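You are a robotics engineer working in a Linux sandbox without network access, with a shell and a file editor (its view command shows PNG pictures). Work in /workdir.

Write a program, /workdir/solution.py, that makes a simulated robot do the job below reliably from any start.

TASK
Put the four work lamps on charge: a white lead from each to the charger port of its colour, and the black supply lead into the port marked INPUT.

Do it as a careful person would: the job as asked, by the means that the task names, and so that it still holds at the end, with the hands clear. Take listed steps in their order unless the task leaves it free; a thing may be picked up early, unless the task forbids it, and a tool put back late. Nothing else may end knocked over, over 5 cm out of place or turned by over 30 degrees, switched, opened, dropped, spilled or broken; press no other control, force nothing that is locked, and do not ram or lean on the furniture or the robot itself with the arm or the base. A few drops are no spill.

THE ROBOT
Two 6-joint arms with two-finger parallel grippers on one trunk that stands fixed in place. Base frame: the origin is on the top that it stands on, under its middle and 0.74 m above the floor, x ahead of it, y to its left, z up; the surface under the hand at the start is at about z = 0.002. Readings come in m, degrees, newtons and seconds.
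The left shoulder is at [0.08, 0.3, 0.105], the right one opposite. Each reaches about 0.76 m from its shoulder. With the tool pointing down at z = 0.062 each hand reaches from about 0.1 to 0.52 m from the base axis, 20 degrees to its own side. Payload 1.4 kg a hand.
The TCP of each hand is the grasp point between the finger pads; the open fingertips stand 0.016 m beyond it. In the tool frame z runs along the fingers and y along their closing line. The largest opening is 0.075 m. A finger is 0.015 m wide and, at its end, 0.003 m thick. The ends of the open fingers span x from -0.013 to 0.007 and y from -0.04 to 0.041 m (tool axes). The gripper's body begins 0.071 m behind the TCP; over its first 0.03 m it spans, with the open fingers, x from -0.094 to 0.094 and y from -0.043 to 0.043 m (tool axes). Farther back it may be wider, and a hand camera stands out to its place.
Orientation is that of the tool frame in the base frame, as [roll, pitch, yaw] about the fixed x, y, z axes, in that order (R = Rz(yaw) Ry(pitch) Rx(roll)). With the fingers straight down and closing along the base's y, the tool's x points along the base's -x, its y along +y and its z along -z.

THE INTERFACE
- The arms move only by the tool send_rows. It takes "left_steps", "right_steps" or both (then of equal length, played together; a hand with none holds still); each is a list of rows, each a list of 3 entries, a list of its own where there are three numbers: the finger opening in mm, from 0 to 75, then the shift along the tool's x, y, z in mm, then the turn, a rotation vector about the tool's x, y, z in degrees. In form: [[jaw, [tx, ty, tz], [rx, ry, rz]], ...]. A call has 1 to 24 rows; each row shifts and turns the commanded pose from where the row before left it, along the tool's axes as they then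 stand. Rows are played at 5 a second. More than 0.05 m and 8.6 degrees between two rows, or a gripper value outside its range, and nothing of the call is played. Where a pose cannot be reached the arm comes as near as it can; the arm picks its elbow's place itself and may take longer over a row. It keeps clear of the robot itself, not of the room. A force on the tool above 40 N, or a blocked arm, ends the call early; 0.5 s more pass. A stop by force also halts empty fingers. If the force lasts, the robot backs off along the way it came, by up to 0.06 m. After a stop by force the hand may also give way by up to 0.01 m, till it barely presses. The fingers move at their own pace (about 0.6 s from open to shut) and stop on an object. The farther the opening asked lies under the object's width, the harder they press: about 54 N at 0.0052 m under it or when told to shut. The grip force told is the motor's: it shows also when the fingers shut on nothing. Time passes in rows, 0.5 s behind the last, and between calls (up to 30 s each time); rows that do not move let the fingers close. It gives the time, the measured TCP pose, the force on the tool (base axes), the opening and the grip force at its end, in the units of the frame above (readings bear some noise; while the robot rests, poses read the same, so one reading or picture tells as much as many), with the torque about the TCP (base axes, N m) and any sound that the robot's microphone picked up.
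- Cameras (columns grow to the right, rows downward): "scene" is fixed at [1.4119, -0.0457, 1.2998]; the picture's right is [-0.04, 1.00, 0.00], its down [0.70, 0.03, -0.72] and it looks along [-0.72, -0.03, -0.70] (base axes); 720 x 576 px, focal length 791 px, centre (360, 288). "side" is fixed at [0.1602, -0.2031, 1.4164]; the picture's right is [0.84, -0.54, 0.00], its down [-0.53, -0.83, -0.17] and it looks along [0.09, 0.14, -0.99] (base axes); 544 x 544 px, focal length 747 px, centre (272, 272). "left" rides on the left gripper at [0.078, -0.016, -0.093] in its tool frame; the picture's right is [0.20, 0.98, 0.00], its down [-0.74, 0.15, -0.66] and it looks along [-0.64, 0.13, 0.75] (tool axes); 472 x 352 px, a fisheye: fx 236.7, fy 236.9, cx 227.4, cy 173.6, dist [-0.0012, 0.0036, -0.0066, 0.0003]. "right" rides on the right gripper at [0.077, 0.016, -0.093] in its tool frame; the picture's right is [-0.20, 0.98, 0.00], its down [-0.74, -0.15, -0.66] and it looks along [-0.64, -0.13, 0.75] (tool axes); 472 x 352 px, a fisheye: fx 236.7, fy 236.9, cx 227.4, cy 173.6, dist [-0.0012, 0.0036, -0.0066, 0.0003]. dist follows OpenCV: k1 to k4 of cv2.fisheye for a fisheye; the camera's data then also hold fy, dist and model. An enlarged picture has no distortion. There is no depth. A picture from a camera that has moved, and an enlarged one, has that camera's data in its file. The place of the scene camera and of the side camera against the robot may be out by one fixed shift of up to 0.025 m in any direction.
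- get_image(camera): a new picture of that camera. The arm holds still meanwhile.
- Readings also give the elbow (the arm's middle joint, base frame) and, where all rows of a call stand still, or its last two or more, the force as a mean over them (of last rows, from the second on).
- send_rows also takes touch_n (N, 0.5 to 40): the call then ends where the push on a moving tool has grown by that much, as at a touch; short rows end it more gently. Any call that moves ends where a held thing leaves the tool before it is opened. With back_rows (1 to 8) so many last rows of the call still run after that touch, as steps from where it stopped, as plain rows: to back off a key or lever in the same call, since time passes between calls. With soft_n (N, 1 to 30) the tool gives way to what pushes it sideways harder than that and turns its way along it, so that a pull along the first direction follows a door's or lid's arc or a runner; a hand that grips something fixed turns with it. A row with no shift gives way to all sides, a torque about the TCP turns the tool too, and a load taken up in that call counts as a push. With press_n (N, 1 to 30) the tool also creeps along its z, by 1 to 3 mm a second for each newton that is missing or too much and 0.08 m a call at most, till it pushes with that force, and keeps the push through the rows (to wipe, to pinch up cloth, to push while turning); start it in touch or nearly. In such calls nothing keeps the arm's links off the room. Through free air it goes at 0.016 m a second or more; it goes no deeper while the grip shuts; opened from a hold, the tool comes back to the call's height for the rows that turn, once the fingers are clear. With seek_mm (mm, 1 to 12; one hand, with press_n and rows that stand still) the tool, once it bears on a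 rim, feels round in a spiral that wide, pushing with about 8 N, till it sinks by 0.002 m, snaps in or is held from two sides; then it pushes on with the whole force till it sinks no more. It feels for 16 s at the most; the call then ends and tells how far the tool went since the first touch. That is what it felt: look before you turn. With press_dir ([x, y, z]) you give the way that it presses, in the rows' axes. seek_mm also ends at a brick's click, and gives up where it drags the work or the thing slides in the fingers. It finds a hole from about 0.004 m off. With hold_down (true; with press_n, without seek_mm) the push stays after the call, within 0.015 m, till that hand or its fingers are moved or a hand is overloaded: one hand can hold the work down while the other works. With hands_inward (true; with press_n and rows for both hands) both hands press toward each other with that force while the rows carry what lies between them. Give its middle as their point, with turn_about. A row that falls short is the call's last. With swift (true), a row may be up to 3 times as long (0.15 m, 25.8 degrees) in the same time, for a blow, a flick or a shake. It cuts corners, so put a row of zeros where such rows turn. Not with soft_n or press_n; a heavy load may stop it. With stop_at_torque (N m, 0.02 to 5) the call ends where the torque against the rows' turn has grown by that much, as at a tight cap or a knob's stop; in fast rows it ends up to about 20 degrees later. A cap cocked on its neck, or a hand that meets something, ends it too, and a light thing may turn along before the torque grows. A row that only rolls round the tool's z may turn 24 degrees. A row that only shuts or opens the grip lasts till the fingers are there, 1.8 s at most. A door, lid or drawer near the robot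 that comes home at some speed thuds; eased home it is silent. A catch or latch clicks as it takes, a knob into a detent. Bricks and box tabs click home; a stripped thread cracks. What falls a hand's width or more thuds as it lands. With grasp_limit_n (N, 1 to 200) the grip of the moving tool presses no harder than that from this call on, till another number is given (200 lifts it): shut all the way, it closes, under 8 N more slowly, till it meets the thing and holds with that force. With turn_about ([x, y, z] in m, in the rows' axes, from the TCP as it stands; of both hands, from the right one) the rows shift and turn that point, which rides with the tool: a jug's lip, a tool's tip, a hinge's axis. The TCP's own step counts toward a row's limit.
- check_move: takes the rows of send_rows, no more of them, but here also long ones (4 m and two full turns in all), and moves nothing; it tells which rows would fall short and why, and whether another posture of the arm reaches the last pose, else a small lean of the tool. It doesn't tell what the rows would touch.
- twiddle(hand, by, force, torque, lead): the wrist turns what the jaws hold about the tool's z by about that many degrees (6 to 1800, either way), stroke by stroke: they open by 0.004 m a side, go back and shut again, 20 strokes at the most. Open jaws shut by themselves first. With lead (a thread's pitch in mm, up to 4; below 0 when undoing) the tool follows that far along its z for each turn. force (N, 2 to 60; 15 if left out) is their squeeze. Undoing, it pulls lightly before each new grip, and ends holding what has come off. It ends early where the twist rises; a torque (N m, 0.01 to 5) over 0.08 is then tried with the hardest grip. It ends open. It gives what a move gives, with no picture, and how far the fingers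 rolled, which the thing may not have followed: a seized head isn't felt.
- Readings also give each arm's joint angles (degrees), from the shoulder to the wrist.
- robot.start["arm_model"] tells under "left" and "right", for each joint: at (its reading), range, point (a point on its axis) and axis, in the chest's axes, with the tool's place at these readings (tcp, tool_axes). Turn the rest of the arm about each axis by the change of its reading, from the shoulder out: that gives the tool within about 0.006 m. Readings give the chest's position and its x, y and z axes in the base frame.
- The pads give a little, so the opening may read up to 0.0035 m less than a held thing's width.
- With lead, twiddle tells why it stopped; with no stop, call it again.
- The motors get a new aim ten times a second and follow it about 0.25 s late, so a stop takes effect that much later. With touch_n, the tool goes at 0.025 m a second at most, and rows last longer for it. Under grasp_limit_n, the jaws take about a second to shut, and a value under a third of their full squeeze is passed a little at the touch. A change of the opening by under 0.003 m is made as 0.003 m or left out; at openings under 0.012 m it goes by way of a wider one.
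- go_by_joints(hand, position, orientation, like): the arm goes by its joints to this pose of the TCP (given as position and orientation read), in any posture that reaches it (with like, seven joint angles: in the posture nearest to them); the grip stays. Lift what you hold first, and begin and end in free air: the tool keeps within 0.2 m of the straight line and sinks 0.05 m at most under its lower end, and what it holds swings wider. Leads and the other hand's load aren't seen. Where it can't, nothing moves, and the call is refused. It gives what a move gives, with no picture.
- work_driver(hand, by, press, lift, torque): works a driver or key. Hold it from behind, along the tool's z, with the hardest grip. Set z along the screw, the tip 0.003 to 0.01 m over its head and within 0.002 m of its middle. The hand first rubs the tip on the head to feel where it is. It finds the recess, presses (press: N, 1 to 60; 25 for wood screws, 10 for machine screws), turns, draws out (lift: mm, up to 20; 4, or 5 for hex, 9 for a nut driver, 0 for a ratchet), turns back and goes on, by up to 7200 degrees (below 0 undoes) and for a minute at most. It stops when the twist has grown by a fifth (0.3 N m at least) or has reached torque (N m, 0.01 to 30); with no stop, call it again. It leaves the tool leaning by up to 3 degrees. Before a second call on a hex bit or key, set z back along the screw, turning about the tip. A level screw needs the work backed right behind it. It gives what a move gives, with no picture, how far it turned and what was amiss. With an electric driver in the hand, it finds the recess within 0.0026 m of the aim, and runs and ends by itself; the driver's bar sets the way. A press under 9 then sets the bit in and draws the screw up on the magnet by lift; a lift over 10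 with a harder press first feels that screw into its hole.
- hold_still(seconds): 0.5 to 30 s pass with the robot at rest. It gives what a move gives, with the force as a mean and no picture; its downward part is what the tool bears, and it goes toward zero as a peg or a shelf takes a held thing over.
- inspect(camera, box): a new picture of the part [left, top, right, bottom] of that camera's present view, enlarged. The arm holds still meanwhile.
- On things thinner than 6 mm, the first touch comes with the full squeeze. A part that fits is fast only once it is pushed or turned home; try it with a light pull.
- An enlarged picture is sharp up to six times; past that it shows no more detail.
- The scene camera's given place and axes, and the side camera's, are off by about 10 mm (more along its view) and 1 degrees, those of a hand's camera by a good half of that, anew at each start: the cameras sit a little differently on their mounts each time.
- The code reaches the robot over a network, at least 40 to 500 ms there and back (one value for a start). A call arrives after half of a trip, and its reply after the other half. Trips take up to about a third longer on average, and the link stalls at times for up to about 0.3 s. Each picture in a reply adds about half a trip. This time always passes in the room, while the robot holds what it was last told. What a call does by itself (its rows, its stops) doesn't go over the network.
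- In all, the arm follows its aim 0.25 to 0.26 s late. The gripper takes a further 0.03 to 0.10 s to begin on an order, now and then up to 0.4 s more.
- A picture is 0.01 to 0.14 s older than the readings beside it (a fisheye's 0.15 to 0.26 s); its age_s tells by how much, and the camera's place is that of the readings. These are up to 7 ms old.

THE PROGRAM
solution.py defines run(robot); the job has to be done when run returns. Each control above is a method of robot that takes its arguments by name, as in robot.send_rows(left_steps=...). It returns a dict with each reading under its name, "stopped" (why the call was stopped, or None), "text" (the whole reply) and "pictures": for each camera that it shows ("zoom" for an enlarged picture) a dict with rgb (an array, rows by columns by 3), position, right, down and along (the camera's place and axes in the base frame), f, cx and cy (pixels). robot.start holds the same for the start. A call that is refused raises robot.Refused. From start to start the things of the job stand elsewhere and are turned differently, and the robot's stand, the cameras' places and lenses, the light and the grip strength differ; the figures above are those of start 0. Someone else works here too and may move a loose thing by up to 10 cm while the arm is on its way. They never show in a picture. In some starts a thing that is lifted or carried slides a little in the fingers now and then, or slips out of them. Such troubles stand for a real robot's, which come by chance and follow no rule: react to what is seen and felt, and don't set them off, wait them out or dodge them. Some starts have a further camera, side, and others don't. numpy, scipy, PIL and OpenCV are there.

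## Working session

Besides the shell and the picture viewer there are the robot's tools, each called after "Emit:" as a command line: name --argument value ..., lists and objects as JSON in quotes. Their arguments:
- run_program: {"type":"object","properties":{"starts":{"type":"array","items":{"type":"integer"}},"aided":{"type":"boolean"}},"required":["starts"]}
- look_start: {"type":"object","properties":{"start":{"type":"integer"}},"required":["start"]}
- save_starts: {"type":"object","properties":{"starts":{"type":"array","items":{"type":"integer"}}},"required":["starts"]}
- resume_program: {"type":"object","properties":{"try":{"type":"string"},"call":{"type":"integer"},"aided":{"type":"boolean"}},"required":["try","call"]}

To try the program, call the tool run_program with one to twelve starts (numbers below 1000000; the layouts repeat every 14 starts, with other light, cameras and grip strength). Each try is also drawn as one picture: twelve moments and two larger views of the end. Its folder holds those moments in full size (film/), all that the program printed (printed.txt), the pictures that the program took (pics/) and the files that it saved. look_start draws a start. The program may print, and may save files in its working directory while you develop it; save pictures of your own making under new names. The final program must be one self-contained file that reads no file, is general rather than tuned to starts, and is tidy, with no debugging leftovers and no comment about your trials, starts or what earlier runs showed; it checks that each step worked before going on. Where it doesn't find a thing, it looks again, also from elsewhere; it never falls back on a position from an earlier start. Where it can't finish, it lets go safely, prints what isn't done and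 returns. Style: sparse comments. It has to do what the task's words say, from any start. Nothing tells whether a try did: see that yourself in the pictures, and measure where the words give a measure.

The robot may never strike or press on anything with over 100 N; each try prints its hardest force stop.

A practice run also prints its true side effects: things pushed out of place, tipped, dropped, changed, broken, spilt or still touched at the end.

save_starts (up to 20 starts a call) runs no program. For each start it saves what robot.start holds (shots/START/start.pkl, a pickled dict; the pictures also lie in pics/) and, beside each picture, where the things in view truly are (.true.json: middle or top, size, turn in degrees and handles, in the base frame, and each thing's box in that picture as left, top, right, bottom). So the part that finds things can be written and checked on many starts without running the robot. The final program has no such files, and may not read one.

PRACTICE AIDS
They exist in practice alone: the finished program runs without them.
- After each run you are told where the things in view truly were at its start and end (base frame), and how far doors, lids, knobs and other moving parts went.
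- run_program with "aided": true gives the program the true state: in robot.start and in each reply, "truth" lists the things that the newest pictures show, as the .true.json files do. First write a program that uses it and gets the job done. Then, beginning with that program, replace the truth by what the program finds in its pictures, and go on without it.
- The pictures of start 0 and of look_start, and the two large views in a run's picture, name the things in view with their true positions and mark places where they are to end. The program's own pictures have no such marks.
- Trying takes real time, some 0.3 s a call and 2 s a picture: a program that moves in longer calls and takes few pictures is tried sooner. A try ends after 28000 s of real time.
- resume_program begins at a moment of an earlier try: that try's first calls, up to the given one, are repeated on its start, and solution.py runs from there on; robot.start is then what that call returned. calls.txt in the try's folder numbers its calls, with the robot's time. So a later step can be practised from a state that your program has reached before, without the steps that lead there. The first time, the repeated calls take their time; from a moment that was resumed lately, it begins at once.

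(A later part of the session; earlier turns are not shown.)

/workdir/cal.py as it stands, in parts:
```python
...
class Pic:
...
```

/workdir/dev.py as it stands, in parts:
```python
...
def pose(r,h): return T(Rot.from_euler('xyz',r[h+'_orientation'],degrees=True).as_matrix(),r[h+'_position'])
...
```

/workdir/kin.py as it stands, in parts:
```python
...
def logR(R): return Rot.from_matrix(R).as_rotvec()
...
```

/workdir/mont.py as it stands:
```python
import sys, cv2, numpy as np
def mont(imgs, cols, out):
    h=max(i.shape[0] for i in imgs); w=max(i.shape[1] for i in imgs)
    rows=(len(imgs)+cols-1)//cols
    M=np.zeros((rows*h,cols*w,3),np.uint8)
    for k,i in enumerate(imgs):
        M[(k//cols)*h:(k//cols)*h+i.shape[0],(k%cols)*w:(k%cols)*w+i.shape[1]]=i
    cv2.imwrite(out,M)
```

Emit:
run_program --starts '[3,11,12]'

```text
start 3: the program ran to its end; ended at 10 s after 16 calls; force stops 0; side effects: none; picture: runs/008_start3/film.png
truly, at the start (base frame, m): white lead middle [0.425, -0.378, 0.004]; white flat plug middle [0.316, -0.371, 0.007], turned 101.0 degrees; white round plug middle [0.326, -0.424, 0.007], turned 101.0 degrees; white lead middle [0.408, -0.273, 0.004]; white flat plug middle [0.3, -0.26, 0.007], turned 97.0 degrees; white round plug middle [0.306, -0.313, 0.007], turned 97.0 degrees; white lead middle [0.43, 0.058, 0.004]; white flat plug middle [0.321, 0.054, 0.007], turned 78.0 degrees; white round plug middle [0.332, 0.107, 0.007], turned 78.0 degrees; white lead middle [0.41, 0.198, 0.004]; white flat plug middle [0.3, 0.196, 0.007], turned 77.0 degrees; white round plug middle [0.313, 0.248, 0.007], turned 77.0 degrees; black supply lead middle [0.358, -0.017, 0.004]; black round plug middle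 [0.326, -0.086, 0.007], turned 91.0 degrees; lantern deck middle [0.382, 0.468, 0.028], turned 82.0 degrees; led board middle [0.211, 0.382, 0.043], turned 90.0 degrees
truly, at the end (base frame, m): white lead middle [0.425, -0.378, 0.004]; white flat plug middle [0.316, -0.371, 0.007], turned 101.0 degrees; white round plug middle [0.326, -0.424, 0.007], turned 101.0 degrees; white lead middle [0.408, -0.273, 0.004]; white flat plug middle [0.3, -0.26, 0.007], turned 97.0 degrees; white round plug middle [0.306, -0.313, 0.007], turned 97.0 degrees; white lead middle [0.43, 0.058, 0.004]; white flat plug middle [0.321, 0.054, 0.007], turned 78.0 degrees; white round plug middle [0.332, 0.107, 0.007], turned 78.0 degrees; white lead middle [0.41, 0.198, 0.004]; white flat plug middle [0.3, 0.196, 0.007], turned 77.0 degrees; white round plug middle [0.313, 0.248, 0.007], turned 77.0 degrees; black supply lead middle [0.358, -0.017, 0.004]; black round plug middle [0.326, -0.086, 0.007], turned 91.0 degrees; green work lamp middle [0.202, 0.104, 0.028], turned 91.0 degrees; blue work lamp middle [0.192, 0.218, 0.028], turned 84.0 degrees
           t=1.8 cmd [330. 160.  70.] err [-1.   1.  -3.1] [-0.09  1.5  -0.9 ] F [6.5, -1.7, 0.8] q [23.7, 17.9, 0.0, 97.4, 66.1, 89.3, 22.8] 0.0749 
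           t=3.6 cmd [ 330. -160.   70.] err [-3.9  0.2 -3.4] [-0.12  2.1   1.3 ] F [4.9, 2.8, 1.2] q [24.1, 18.1, 0.0, 97.4, 66.5, 89.3, 22.8] 0.0749

start 11: the program ran to its end; ended at 10 s after 16 calls; force stops 0; side effects: none; picture: runs/008_start11/film.png
truly, at the start (base frame, m): white lead middle [0.433, -0.331, 0.004]; white flat plug middle [0.324, -0.346, 0.007], turned 112.0 degrees; white round plug middle [0.344, -0.396, 0.007], turned 112.0 degrees; white lead middle [0.409, -0.21, 0.004]; white flat plug middle [0.303, -0.182, 0.007], turned 89.0 degrees; white round plug middle [0.302, -0.236, 0.007], turned 89.0 degrees; white lead middle [0.485, 0.078, 0.003]; white flat plug middle [0.379, 0.05, 0.007], turned 91.0 degrees; white round plug middle [0.378, 0.104, 0.007], turned 91.0 degrees; white lead middle [0.393, 0.275, 0.004]; white flat plug middle [0.316, 0.197, 0.007], turned 121.0 degrees; white round plug middle [0.288, 0.243, 0.007], turned 121.0 degrees; black supply lead middle [0.34, -0.041, 0.004]; black round plug middle [0.281, -0.133, 0.007], turned 83.0 degrees; lantern deck middle [0.382, 0.468, 0.028], turned 82.0 degrees; led board middle [0.211, 0.382, 0.043], turned 90.0 degrees
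truly, at the end (base frame, m): white lead middle [0.433, -0.331, 0.004]; white flat plug middle [0.324, -0.346, 0.007], turned 112.0 degrees; white round plug middle [0.344, -0.396, 0.007], turned 112.0 degrees; white lead middle [0.409, -0.21, 0.004]; white flat plug middle [0.303, -0.182, 0.007], turned 89.0 degrees; white round plug middle [0.302, -0.236, 0.007], turned 89.0 degrees; white lead middle [0.485, 0.078, 0.003]; white flat plug middle [0.379, 0.05, 0.007], turned 91.0 degrees; white round plug middle [0.378, 0.104, 0.007], turned 91.0 degrees; white lead middle [0.393, 0.275, 0.004]; white flat plug middle [0.316, 0.197, 0.007], turned 121.0 degrees; white round plug middle [0.288, 0.243, 0.007], turned 121.0 degrees; black supply lead middle [0.34, -0.041, 0.004]; black round plug middle [0.281, -0.133, 0.007], turned 83.0 degrees; green work lamp middle [0.209, 0.101, 0.028], turned 97.0 degrees; yellow work lamp middle [0.203, -0.254, 0.028], turned 80.0 degrees
           t=1.9 cmd [330. 160.  70.] err [-1.8 -2.3 -1.6] [-0.19  1.5  -0.7 ] F [5.5, -1.8, 0.7] q [24.2, 17.9, 0.0, 97.0, 66.4, 89.2, 23.5] 0.0749 
           t=3.7 cmd [ 330. -160.   70.] err [-2.1  0.3 -2.8] [0.08 1.9  1.3 ] F [5.4, 2.4, 1.0] q [24.0, 18.2, 0.0, 97.0, 66.5, 89.1, 22.7] 0.0749

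start 12: the program ran to its end; ended at 13 s after 16 calls; force stops 0; side effects: none; picture: runs/008_start12/film.png
truly, at the start (base frame, m): white lead middle [0.467, -0.361, 0.004]; white flat plug middle [0.359, -0.351, 0.007], turned 99.0 degrees; white round plug middle [0.367, -0.404, 0.007], turned 99.0 degrees; white lead middle [0.451, -0.24, 0.004]; white flat plug middle [0.348, -0.204, 0.007], turned 85.0 degrees; white round plug middle [0.343, -0.258, 0.007], turned 85.0 degrees; white lead middle [0.46, 0.005, 0.004]; white flat plug middle [0.352, -0.008, 0.007], turned 83.0 degrees; white round plug middle [0.358, 0.046, 0.007], turned 83.0 degrees; white lead middle [0.46, 0.17, 0.004]; white flat plug middle [0.351, 0.158, 0.007], turned 82.0 degrees; white round plug middle [0.359, 0.212, 0.007], turned 82.0 degrees; black supply lead middle [0.34, -0.03, 0.005]; black round plug middle [0.274, -0.091, 0.007], turned 94.0 degrees; lantern deck middle [0.382, 0.468, 0.028], turned 82.0 degrees; yellow work lamp middle [0.188, -0.252, 0.028], turned 96.0 degrees
truly, at the end (base frame, m): white lead middle [0.467, -0.361, 0.004]; white flat plug middle [0.359, -0.351, 0.007], turned 99.0 degrees; white round plug middle [0.367, -0.404, 0.007], turned 99.0 degrees; white lead middle [0.451, -0.24, 0.004]; white flat plug middle [0.348, -0.204, 0.007], turned 85.0 degrees; white round plug middle [0.343, -0.258, 0.007], turned 85.0 degrees; white lead middle [0.46, 0.005, 0.004]; white flat plug middle [0.352, -0.008, 0.007], turned 83.0 degrees; white round plug middle [0.358, 0.046, 0.007], turned 83.0 degrees; white lead middle [0.46, 0.17, 0.004]; white flat plug middle [0.351, 0.158, 0.007], turned 82.0 degrees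; white round plug middle [0.359, 0.212, 0.007], turned 82.0 degrees; black supply lead middle [0.34, -0.03, 0.005]; black round plug middle [0.274, -0.091, 0.007], turned 94.0 degrees; blue work lamp middle [0.197, 0.213, 0.028], turned 80.0 degrees; green work lamp middle [0.196, 0.094, 0.028], turned 78.0 degrees
           t=1.9 cmd [330. 160.  70.] err [-4.7 -2.1 -4.4] [ 0.02  1.7  -1.5 ] F [5.3, -2.8, 1.0] q [24.5, 17.8, 0.0, 97.8, 66.0, 89.4, 23.0] 0.0751 
           t=3.8 cmd [ 330. -160.   70.] err [-3.  -0.9 -2.8] [0.08 1.9  1.1 ] F [6.4, 0.9, 0.3] q [23.8, 17.9, 0.0, 97.4, 66.4, 89.1, 22.6] 0.0751
```

```bash
cd /workdir; python3 -c "
from mont import *
import glob
ims=[]
for st in (3,11):
    Z=sorted(glob.glob(f'runs/008_start{st}/pics/*zoom.png'))
    ims+=[cv2.imread(Z[n]) for n in (0,4,8,9)]
mont(ims,4,'v/b.png')
"
```

```text
(no output)
```

View /workdir/v/a.png

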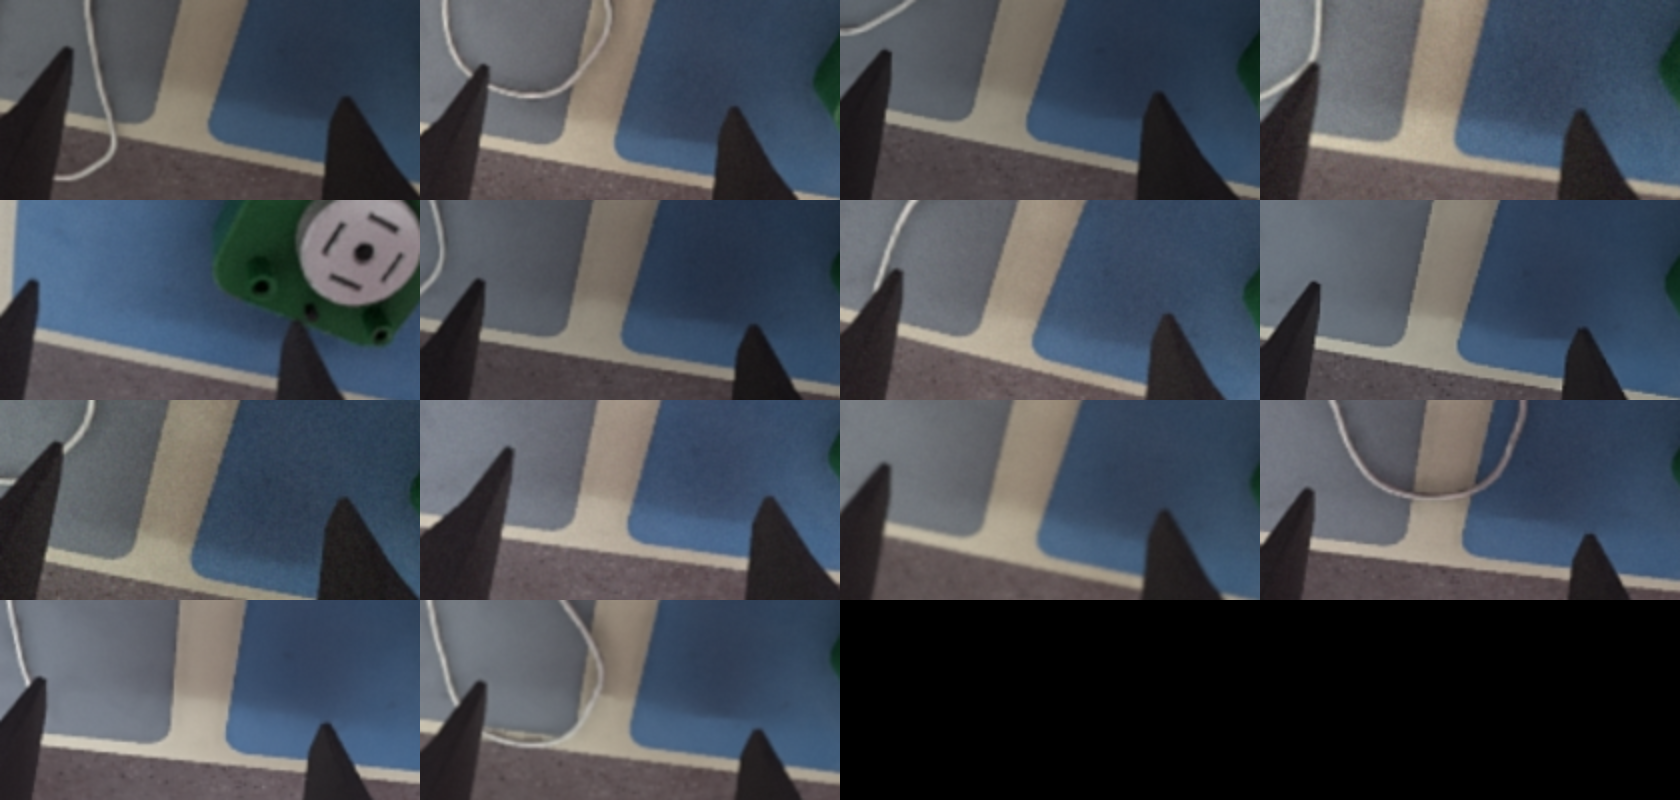

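View /workdir/v/b.png

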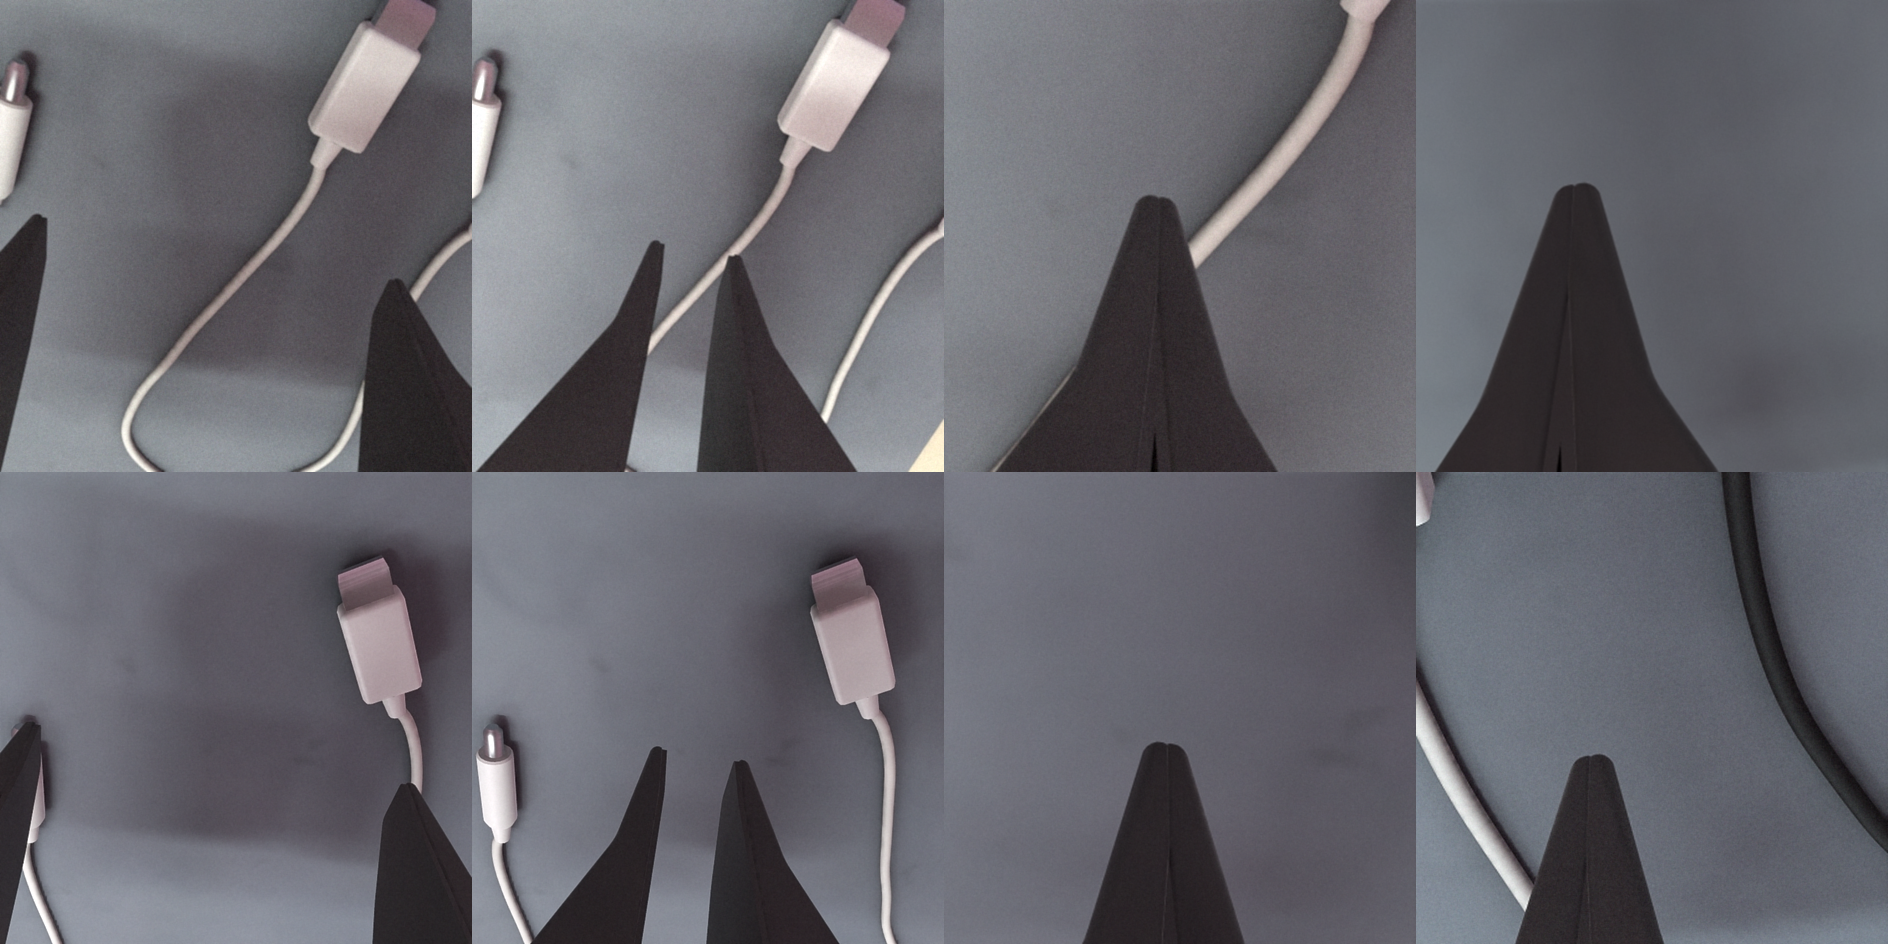

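```bash
cd /workdir; cat > t7.py <<'E'
from cal import *
from dev import pose
import glob
from mont import mont
D=[]
for st in (3,11,12):
    L=pickle.load(open(f'runs/008_start{st}/log.pkl','rb')); Z=sorted(glob.glob(f'runs/008_start{st}/pics/*zoom.png')); zi=0
    for e in L:
        if e['call']=='inspect':
            h=e['kw']['camera']; p=Pic(Z[zi][:-4]); zi+=1
            D.append(dict(st=st,h=h,p=p,gap=r[h+'_finger_gap'],X=np.linalg.inv(pose(r,h))@p.T))
        else: r=e['r']
for d in D[:10]: print(d['h'],d['gap'],d['X'][:3,3]*1000,np.degrees(logR(d['X'][:3,:3])),d['p'].K[0,0])
np.set_printoptions(precision=4)
for h in ('left','right'):
    Xs=[d['X'] for d in D if d['h']==h]; print(np.mean(Xs,0))
pickle.dump(D,open('fing.pkl','wb'))
ims=[]
for d in [D[10],D[12],D[14],D[11],D[13],D[15]]:
    im=d['p'].rgb[200:].astype(float); im=np.clip((im-25)*4,0,255).astype(np.uint8); ims.append(cv2.resize(im,None,fx=1.3,fy=1.3)[:,:,::-1])
mont(ims,3,'v/a.png')
E
python3 t7.py
```

```text
left 0.0749 [ 76.73 -15.66 -94.02] [-34.32 -27.81  74.8 ] 612.1
right 0.0749 [ 77.09  15.72 -94.41] [-29.41 -36.12  96.87] 612.1
left 0.0441 [ 77.02 -15.77 -93.9 ] [-34.26 -27.93  74.8 ] 612.1
right 0.0441 [ 76.89  15.95 -94.46] [-29.39 -36.16  96.87] 612.1
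left 0.014 [ 77.09 -15.96 -93.87] [-34.33 -27.87  74.73] 612.1
right 0.014 [ 77.01  15.86 -94.17] [-29.44 -36.19  96.88] 612.1
left 0.0 [ 77.1  -15.96 -93.97] [-34.32 -27.88  74.72] 612.1
right 0.0 [ 76.94  15.89 -94.14] [-29.37 -36.2   96.88] 612.1
left 0.0 [ 77.1  -15.96 -93.97] [-34.32 -27.88  74.72] 1351.2
right 0.0 [ 76.94  15.89 -94.14] [-29.37 -36.2   96.88] 1351.2
[[ 0.2024 -0.7392 -0.6423  0.0773]
 [ 0.9793  0.1525  0.1331 -0.0159]
 [-0.0004 -0.656   0.7548 -0.094 ]
 [ 0.      0.      0.      1.    ]]
[[-0.2034 -0.739  -0.6423  0.0772]
 [ 0.9791 -0.1532 -0.1337  0.0161]
 [ 0.0005 -0.6561  0.7547 -0.0944]
 [ 0.      0.      0.      1.    ]]
```

View /workdir/v/a.png

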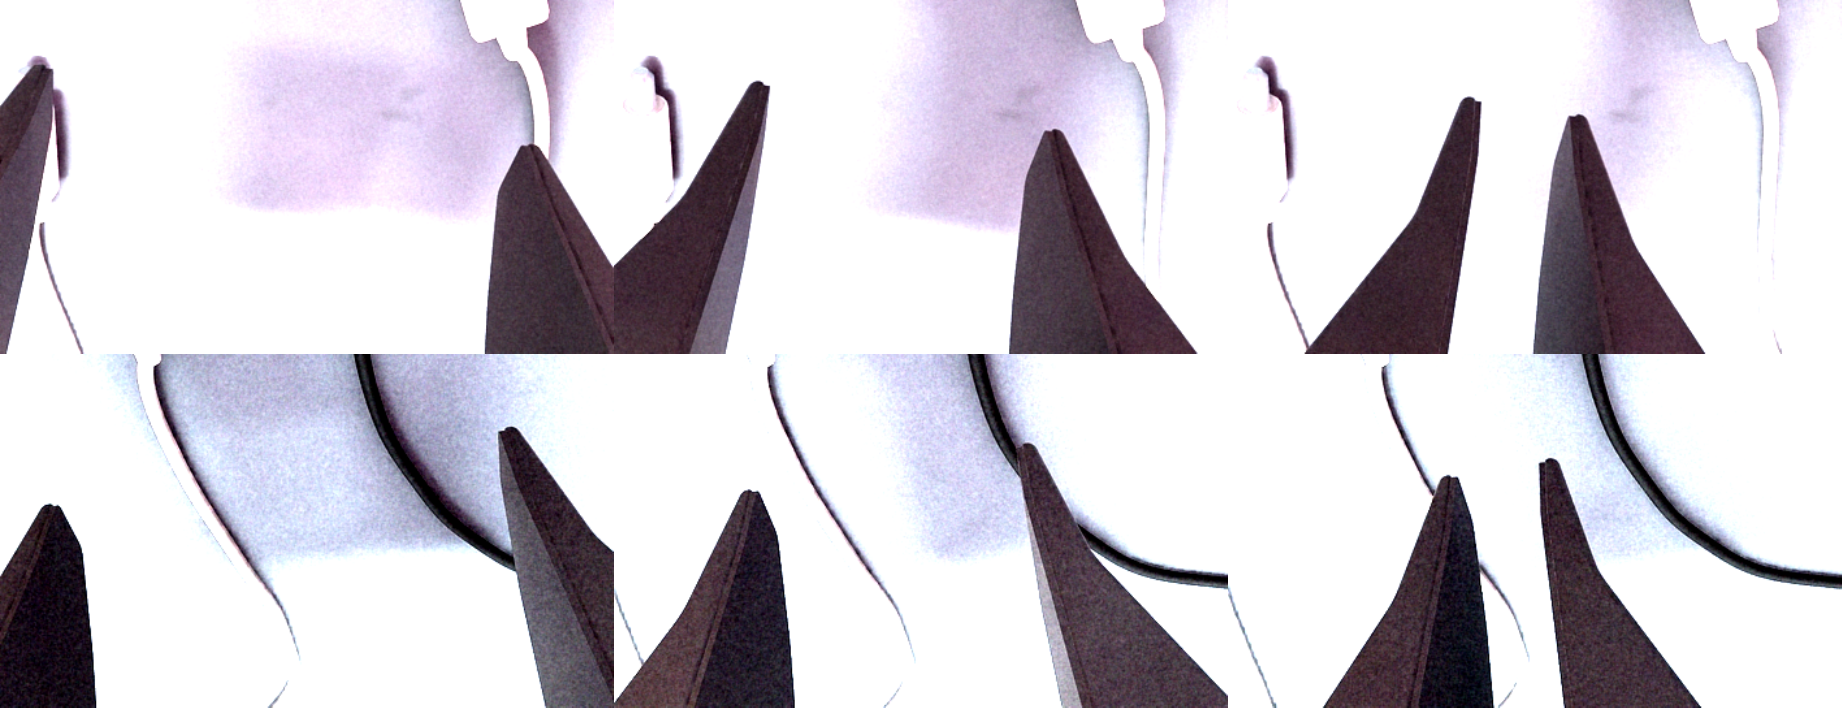

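```bash
cd /workdir; ls; ls runs; cat kin.py; cat dev.py; cat cal.py; cat mont.py; cat solution.py
```

```text
__pycache__
cal.py
camcal.pkl
dev.py
fing.pkl
kin.py
mont.py
pics
runs
shots
solution.py
start0
t1.py
t2.py
t3.py
t4.py
t5.py
t6.py
t7.py
v
002_start2
003_start2
004_start2
005_start2
006_start2
007_start1
007_start12
007_start8
008_start11
008_start12
008_start3
import numpy as np
from scipy.spatial.transform import Rotation as Rot
def rotv(v): return Rot.from_rotvec(v).as_matrix()
def logR(R): return Rot.from_matrix(R).as_rotvec()
def Rz(a): return rotv([0,0,np.radians(a)])
def Ry(a): return rotv([0,np.radians(a),0])
def Rx(a): return rotv([np.radians(a),0,0])
DOWN=np.diag([-1.,1,-1])
def T(R=np.eye(3),p=(0,0,0)):
    M=np.eye(4);M[:3,:3]=R;M[:3,3]=p;return M
class Kin:
    def __init__(s,m,chest):
        J=[0,1,3,4,5,6]
        s.at=np.radians(m['at'])[J]; s.rng=np.radians(m['range'])[J]
        s.pt=np.array(m['point'])[J]+chest; s.ax=np.array(m['axis'])[J]; s.ax/=np.linalg.norm(s.ax,axis=1)[:,None]
        s.T0=T(Rot.from_matrix(np.array(m['tool_axes']).T).as_matrix(),np.array(m['tcp'])+chest)
    def fk(s,q):
        M=np.eye(4);P=[];A=[]
        for i in range(6):
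            P.append(M[:3,:3]@s.pt[i]+M[:3,3]);A.append(M[:3,:3]@s.ax[i])
            R=rotv(s.ax[i]*(q[i]-s.at[i])); M=M@T(R,s.pt[i]-R@s.pt[i])
        M=M@s.T0;P=np.array(P);A=np.array(A)
        return M,np.vstack([np.cross(A,M[:3,3]-P).T,A.T]),P
    def ik(s,M,q=None,clip=False):
        q=s.at.copy() if q is None else q.copy()
        for _ in range(100):
            C,J,_=s.fk(q)
            e=np.r_[M[:3,3]-C[:3,3],logR(M[:3,:3]@C[:3,:3].T)]
            if np.abs(e).max()<1e-5: break
            W=np.array([1,1,1,.2,.2,.2]); Jw=J*W[:,None]
            d=np.linalg.solve(Jw.T@Jw+1e-5*np.eye(6),Jw.T@(e*W)); d*=min(1,0.3/np.abs(d).max())
            q+=d
            if clip:q=np.clip(q,s.rng[:,0],s.rng[:,1])
        return q,np.abs(e).max()
import numpy as np, pickle
from kin import *
np.set_printoptions(precision=2,suppress=True,linewidth=200)
def pose(r,h): return T(Rot.from_euler('xyz',r[h+'_orientation'],degrees=True).as_matrix(),r[h+'_position'])
class Arm:
    def __init__(s,robot,h):
        s.r=robot;s.h=h;s.last=robot.start;s.cmd=pose(robot.start,h);s.jaw=75
    def rows(s,M,step=0.03,astep=8,n=None):
        a=s.cmd; d=M[:3,3]-a[:3,3]; w=logR(M[:3,:3]@a[:3,:3].T)
        n=n or max(1,int(np.ceil(max(np.linalg.norm(d)/step,np.degrees(np.linalg.norm(w))/astep))))
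        out=[];R=a[:3,:3]
        for i in range(n):
            out.append([s.jaw,(R.T@d/n*1000).tolist(),np.degrees(R.T@w/n).tolist()]); R=rotv(w/n)@R
        return out
    def go(s,M,step=0.03,n=None,still=0,tag='',**kw):
        rows=s.rows(M,step,n=n)+[[s.jaw,[0,0,0],[0,0,0]]]*still
        for i in range(0,len(rows),24):
            s.last=s.r.send_rows(**{s.h+'_steps':rows[i:i+24]},**kw)
        s.cmd=M.copy(); s.show(tag); return s.last
    def wait(s,t=0.5,tag='wait'):
        s.last=s.r.hold_still(seconds=t); s.show(tag)
    def show(s,tag=''):
        r=s.last;P=pose(r,s.h)
        print(f"{tag:10s} t={r['t']} cmd",s.cmd[:3,3]*1000,'err',(P[:3,3]-s.cmd[:3,3])*1000,np.degrees(logR(P[:3,:3]@s.cmd[:3,:3].T)),'F',r[s.h+'_ft_force'],'q',r[s.h+'_joint angles'],r[s.h+'_finger_gap'],r['stopped'] or '')
class Log:
    def __init__(s,robot): s.r=robot; s.start=robot.start; s.Refused=robot.Refused; s.log=[]; s.n=0; s.note=None
    def __getattr__(s,name):
        def f(**kw):
            r=getattr(s.r,name)(**kw)
            if r['pictures']: s.n+=1
            s.log.append(dict(call=name,kw=kw,r={k:v for k,v in r.items() if k not in('pictures','text')},pic=s.n if r['pictures'] else None,note=s.note))
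            return r
        return f
    def save(s): pickle.dump(s.log,open('log.pkl','wb'))
class JArm(Arm):
    def __init__(s,robot,h):
        super().__init__(robot,h); s.k=Kin(robot.start['arm_model'][h],np.array(robot.start['chest position']))
        s.up=np.radians([.25,.85,.5,.5,.55,.7]); s.dn=np.radians([.25,1.15,1.0,.6,.55,.7])
    @property
    def P(s): return pose(s.last,s.h)
    @property
    def q(s): return s.k.ik(s.P,np.radians(s.last[s.h+'_joint angles'])[[0,1,3,4,5,6]])[0]
    def play(s,qs,**kw):
        rows=[]
        for q in qs:
            M=s.k.fk(q)[0]; rows+=s.rows(M,0.045); s.cmd=M
        for i in range(0,len(rows),24):
            s.last=s.r.send_rows(**{s.h+'_steps':rows[i:i+24]},**kw)
    def err(s,M):
        P=s.P; return (P[:3,3]-M[:3,3])*1000,np.degrees(logR(P[:3,:3]@M[:3,:3].T))
    def settle(s,M,n=4,tol=0.4,verbose=True):
        qt=s.k.ik(M,s.q)[0]
        for it in range(n):
            e=qt-s.q; mv=np.abs(e)>np.radians([.04,.04,.04,.08,.08,.2])
            mid=(s.up-s.dn)/2
            off=np.where(mv,np.where(e>0,s.up,-s.dn),mid)
            s.play([qt+off]*3+[qt+mid])
            r=qt-s.q
            g=np.clip(r,-0.005,0.005)*0.6
            s.up+=np.where(mv&(e>0),g,0); s.dn-=np.where(mv&(e<0),g,0)
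            ep,ea=s.err(M)
            if verbose: print('  it',it,'e0',np.degrees(e),'e1',np.degrees(r),'cart',ep,ea)
            if np.abs(ep).max()<tol and np.abs(ea).max()<0.5: break
        if verbose: print('  up',np.degrees(s.up),'dn',np.degrees(s.dn))
    def dither(s,M,amp=1.3,n=8):
        qt=s.k.ik(M,s.q)[0]; mid=(s.up-s.dn)/2; d=(s.up+s.dn)/2
        qs=[]
        for i in range(n): qs+=[qt+mid+d*amp*(1-i/n*0.6)*(-1)**i]*2
        s.play(qs+[qt+mid]); print('  dither',np.degrees(qt-s.q),*s.err(M))
import numpy as np, cv2, json, pickle
from kin import *
from scipy.optimize import least_squares
np.set_printoptions(precision=2,suppress=True,linewidth=200)
class Pic:
        d=json.load(open(path+'.json')); s.rgb=cv2.imread(path+'.png')[:,:,::-1].copy()
        s.K=np.array([[d['f'],0,d['cx']],[0,d['f'],d['cy']],[0,0,1]])
        s.T=T(Rot.from_matrix(np.array([d['right'],d['down'],d['along']]).T).as_matrix(),d['position'])
    def rect(s,P,size,res,Tc=None):
        Tc=s.T if Tc is None else Tc
        M=np.linalg.inv(Tc)@P
        A=np.array([[res,0,-(size[0]-1)/2*res],[0,res,-(size[1]-1)/2*res],[0,0,1]])
        H=s.K@M[:3][:,[0,1,3]]@A
        H0=np.array([[1,0,-.5],[0,1,-.5],[0,0,1]])@H
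        return cv2.warpPerspective(s.rgb,H0,size,flags=cv2.INTER_LINEAR|cv2.WARP_INVERSE_MAP),H
def hom(H,p):
    p=np.c_[p,np.ones(len(p))]@H.T; return p[:,:2]/p[:,2:]
def leds(pic,c):
    im,H=pic.rect(T(np.eye(3),(c[0],c[1],0.054)),(800,800),0.0002)
    f=im.astype(np.float32); y=(f[...,0]+f[...,1])/2-f[...,2]
    m=(y>35)&(f[...,1]>0.8*f[...,0])&(f[...,0]>0.8*f[...,1])
    n,l,st,ce=cv2.connectedComponentsWithStats(m.astype(np.uint8))
    out=[]
    for i in range(1,n):
        if 120<st[i,4]<700 and 0.6<st[i,2]/st[i,3]<1.6:
            k=cv2.dilate((l==i).astype(np.uint8),np.ones((7,7)))>0
            w=np.clip(y-10,0,None)*k; yy,xx=np.nonzero(k); w=w[k]
            out.append([(xx*w).sum()/w.sum(),(yy*w).sum()/w.sum()])
    p=np.array(out)
    d=np.linalg.norm(p[:,None]-p[None],axis=2); np.fill_diagonal(d,1e9)
    i,j=np.nonzero(d<1.2*np.median(d.min(1))); v=p[j]-p[i]
    a=np.angle(np.exp(4j*np.arctan2(v[:,1],v[:,0])).sum())/4; s=np.median(d.min(1))
    g=p@np.array([[np.cos(a),-np.sin(a)],[np.sin(a),np.cos(a)]])/s
    i0=np.argmin(np.linalg.norm(g-np.median(g,0),axis=1)); g-=g[i0]
    k=np.linalg.norm(g,axis=1)<1.7
    for it in range(3):
        Hh,_=cv2.findHomography(p[k],np.round(g[k])); g=hom(Hh,p); k=(np.abs(g-np.round(g)).max(1)<0.2)&(np.abs(g).max(1)<3.6)
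    g=np.round(g[k]); g-=(g.max(0)+g.min(0))/2
    return g,hom(H,p[k])
def pnp(pic,X,uv,T0):
    def res(x):
        M=np.linalg.inv(T(rotv(x[:3])@T0[:3,:3],T0[:3,3]+x[3:])); c=(X@M[:3,:3].T+M[:3,3])@pic.K.T
        return (c[:,:2]/c[:,2:]-uv).ravel()
    r=least_squares(res,np.zeros(6)); x=r.x
    return T(rotv(x[:3])@T0[:3,:3],T0[:3,3]+x[3:]),np.sqrt(np.mean(r.fun**2))
import sys, cv2, numpy as np
def mont(imgs, cols, out):
    h=max(i.shape[0] for i in imgs); w=max(i.shape[1] for i in imgs)
    rows=(len(imgs)+cols-1)//cols
    M=np.zeros((rows*h,cols*w,3),np.uint8)
    for k,i in enumerate(imgs):
        M[(k//cols)*h:(k//cols)*h+i.shape[0],(k%cols)*w:(k%cols)*w+i.shape[1]]=i
    cv2.imwrite(out,M)
import sys; sys.path.insert(0,'/workdir')
from dev import *
def run(robot):
    robot=Log(robot)
    a=JArm(robot,'left'); b=JArm(robot,'right')
    a.go(T(DOWN,(0.33,0.16,0.07))); b.go(T(DOWN,(0.33,-0.16,0.07)))
    for jaw in (75,44,14,0):
        robot.send_rows(left_steps=[[jaw,[0,0,0],[0,0,0]]]*3,right_steps=[[jaw,[0,0,0],[0,0,0]]]*3)
        for h in ('left','right'):
            robot.inspect(camera=h,box=[145,110,315,170])
    for h in ('left','right'):
        robot.inspect(camera=h,box=[190,110,270,190])
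    robot.save()
```

View /workdir/start0/pics/000_scene.png

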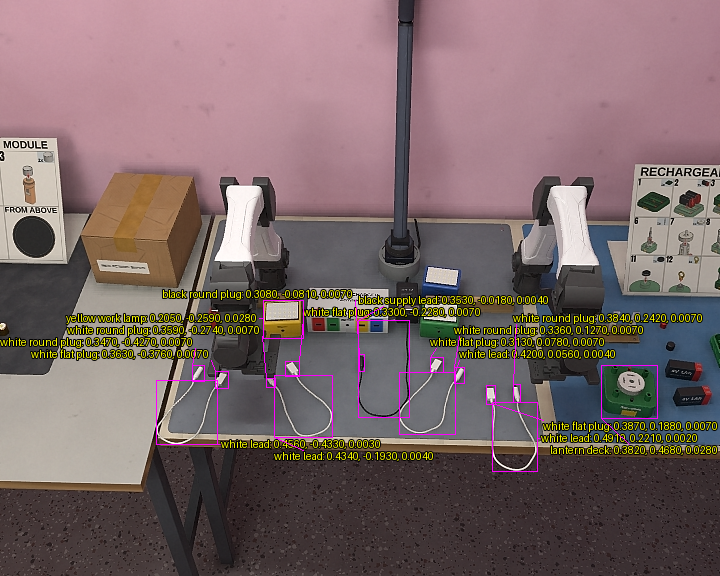

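View /workdir/start0/pics/000_side.png

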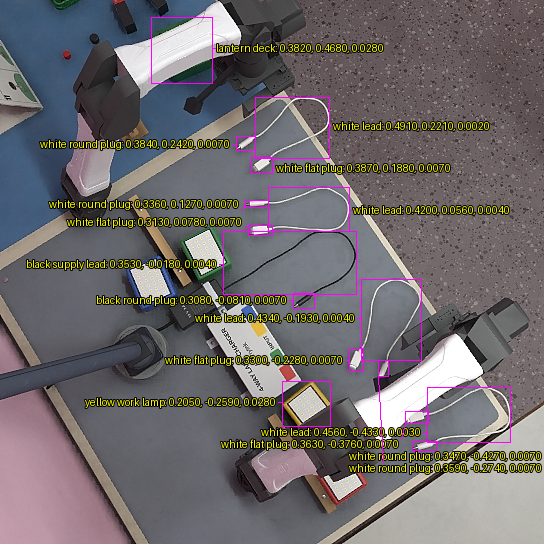

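```bash
cd /workdir; cat > t8.py <<'E'
from cal import *; from mont import mont
F=pickle.load(open('fing.pkl','rb'))
print(len(F)); 
for f in F[:10]: print(f['st'],f['h'],f['gap'],f['p'].K[0,0],f['p'].K[:2,2])
ims=[f['p'].rgb[:,:,::-1] for f in F[:10] if f['h']=='left']+[f['p'].rgb[:,:,::-1] for f in F[10:20] if f['h']=='right'][:1]
mont(ims,3,'v/a.png')
s=pickle.load(open('shots/0/start.pkl','rb')); print(s['arm_model']['left']['range'])
E
python t8.py
```

```text
30
3 left 0.0749 612.1 [227.8 328.9]
3 right 0.0749 612.1 [227.8 328.9]
3 left 0.0441 612.1 [227.8 328.9]
3 right 0.0441 612.1 [227.8 328.9]
3 left 0.014 612.1 [227.8 328.9]
3 right 0.014 612.1 [227.8 328.9]
3 left 0.0 612.1 [227.8 328.9]
3 right 0.0 612.1 [227.8 328.9]
3 left 0.0 1351.2 [220.1 376.2]
3 right 0.0 1351.2 [220.1 376.2]
[[-148.0, 173.0], [-88.0, 118.0], [0.0, 0.0], [2.0, 175.0], [-88.0, 88.0], [2.0, 178.0], [-118.0, 118.0]]
```

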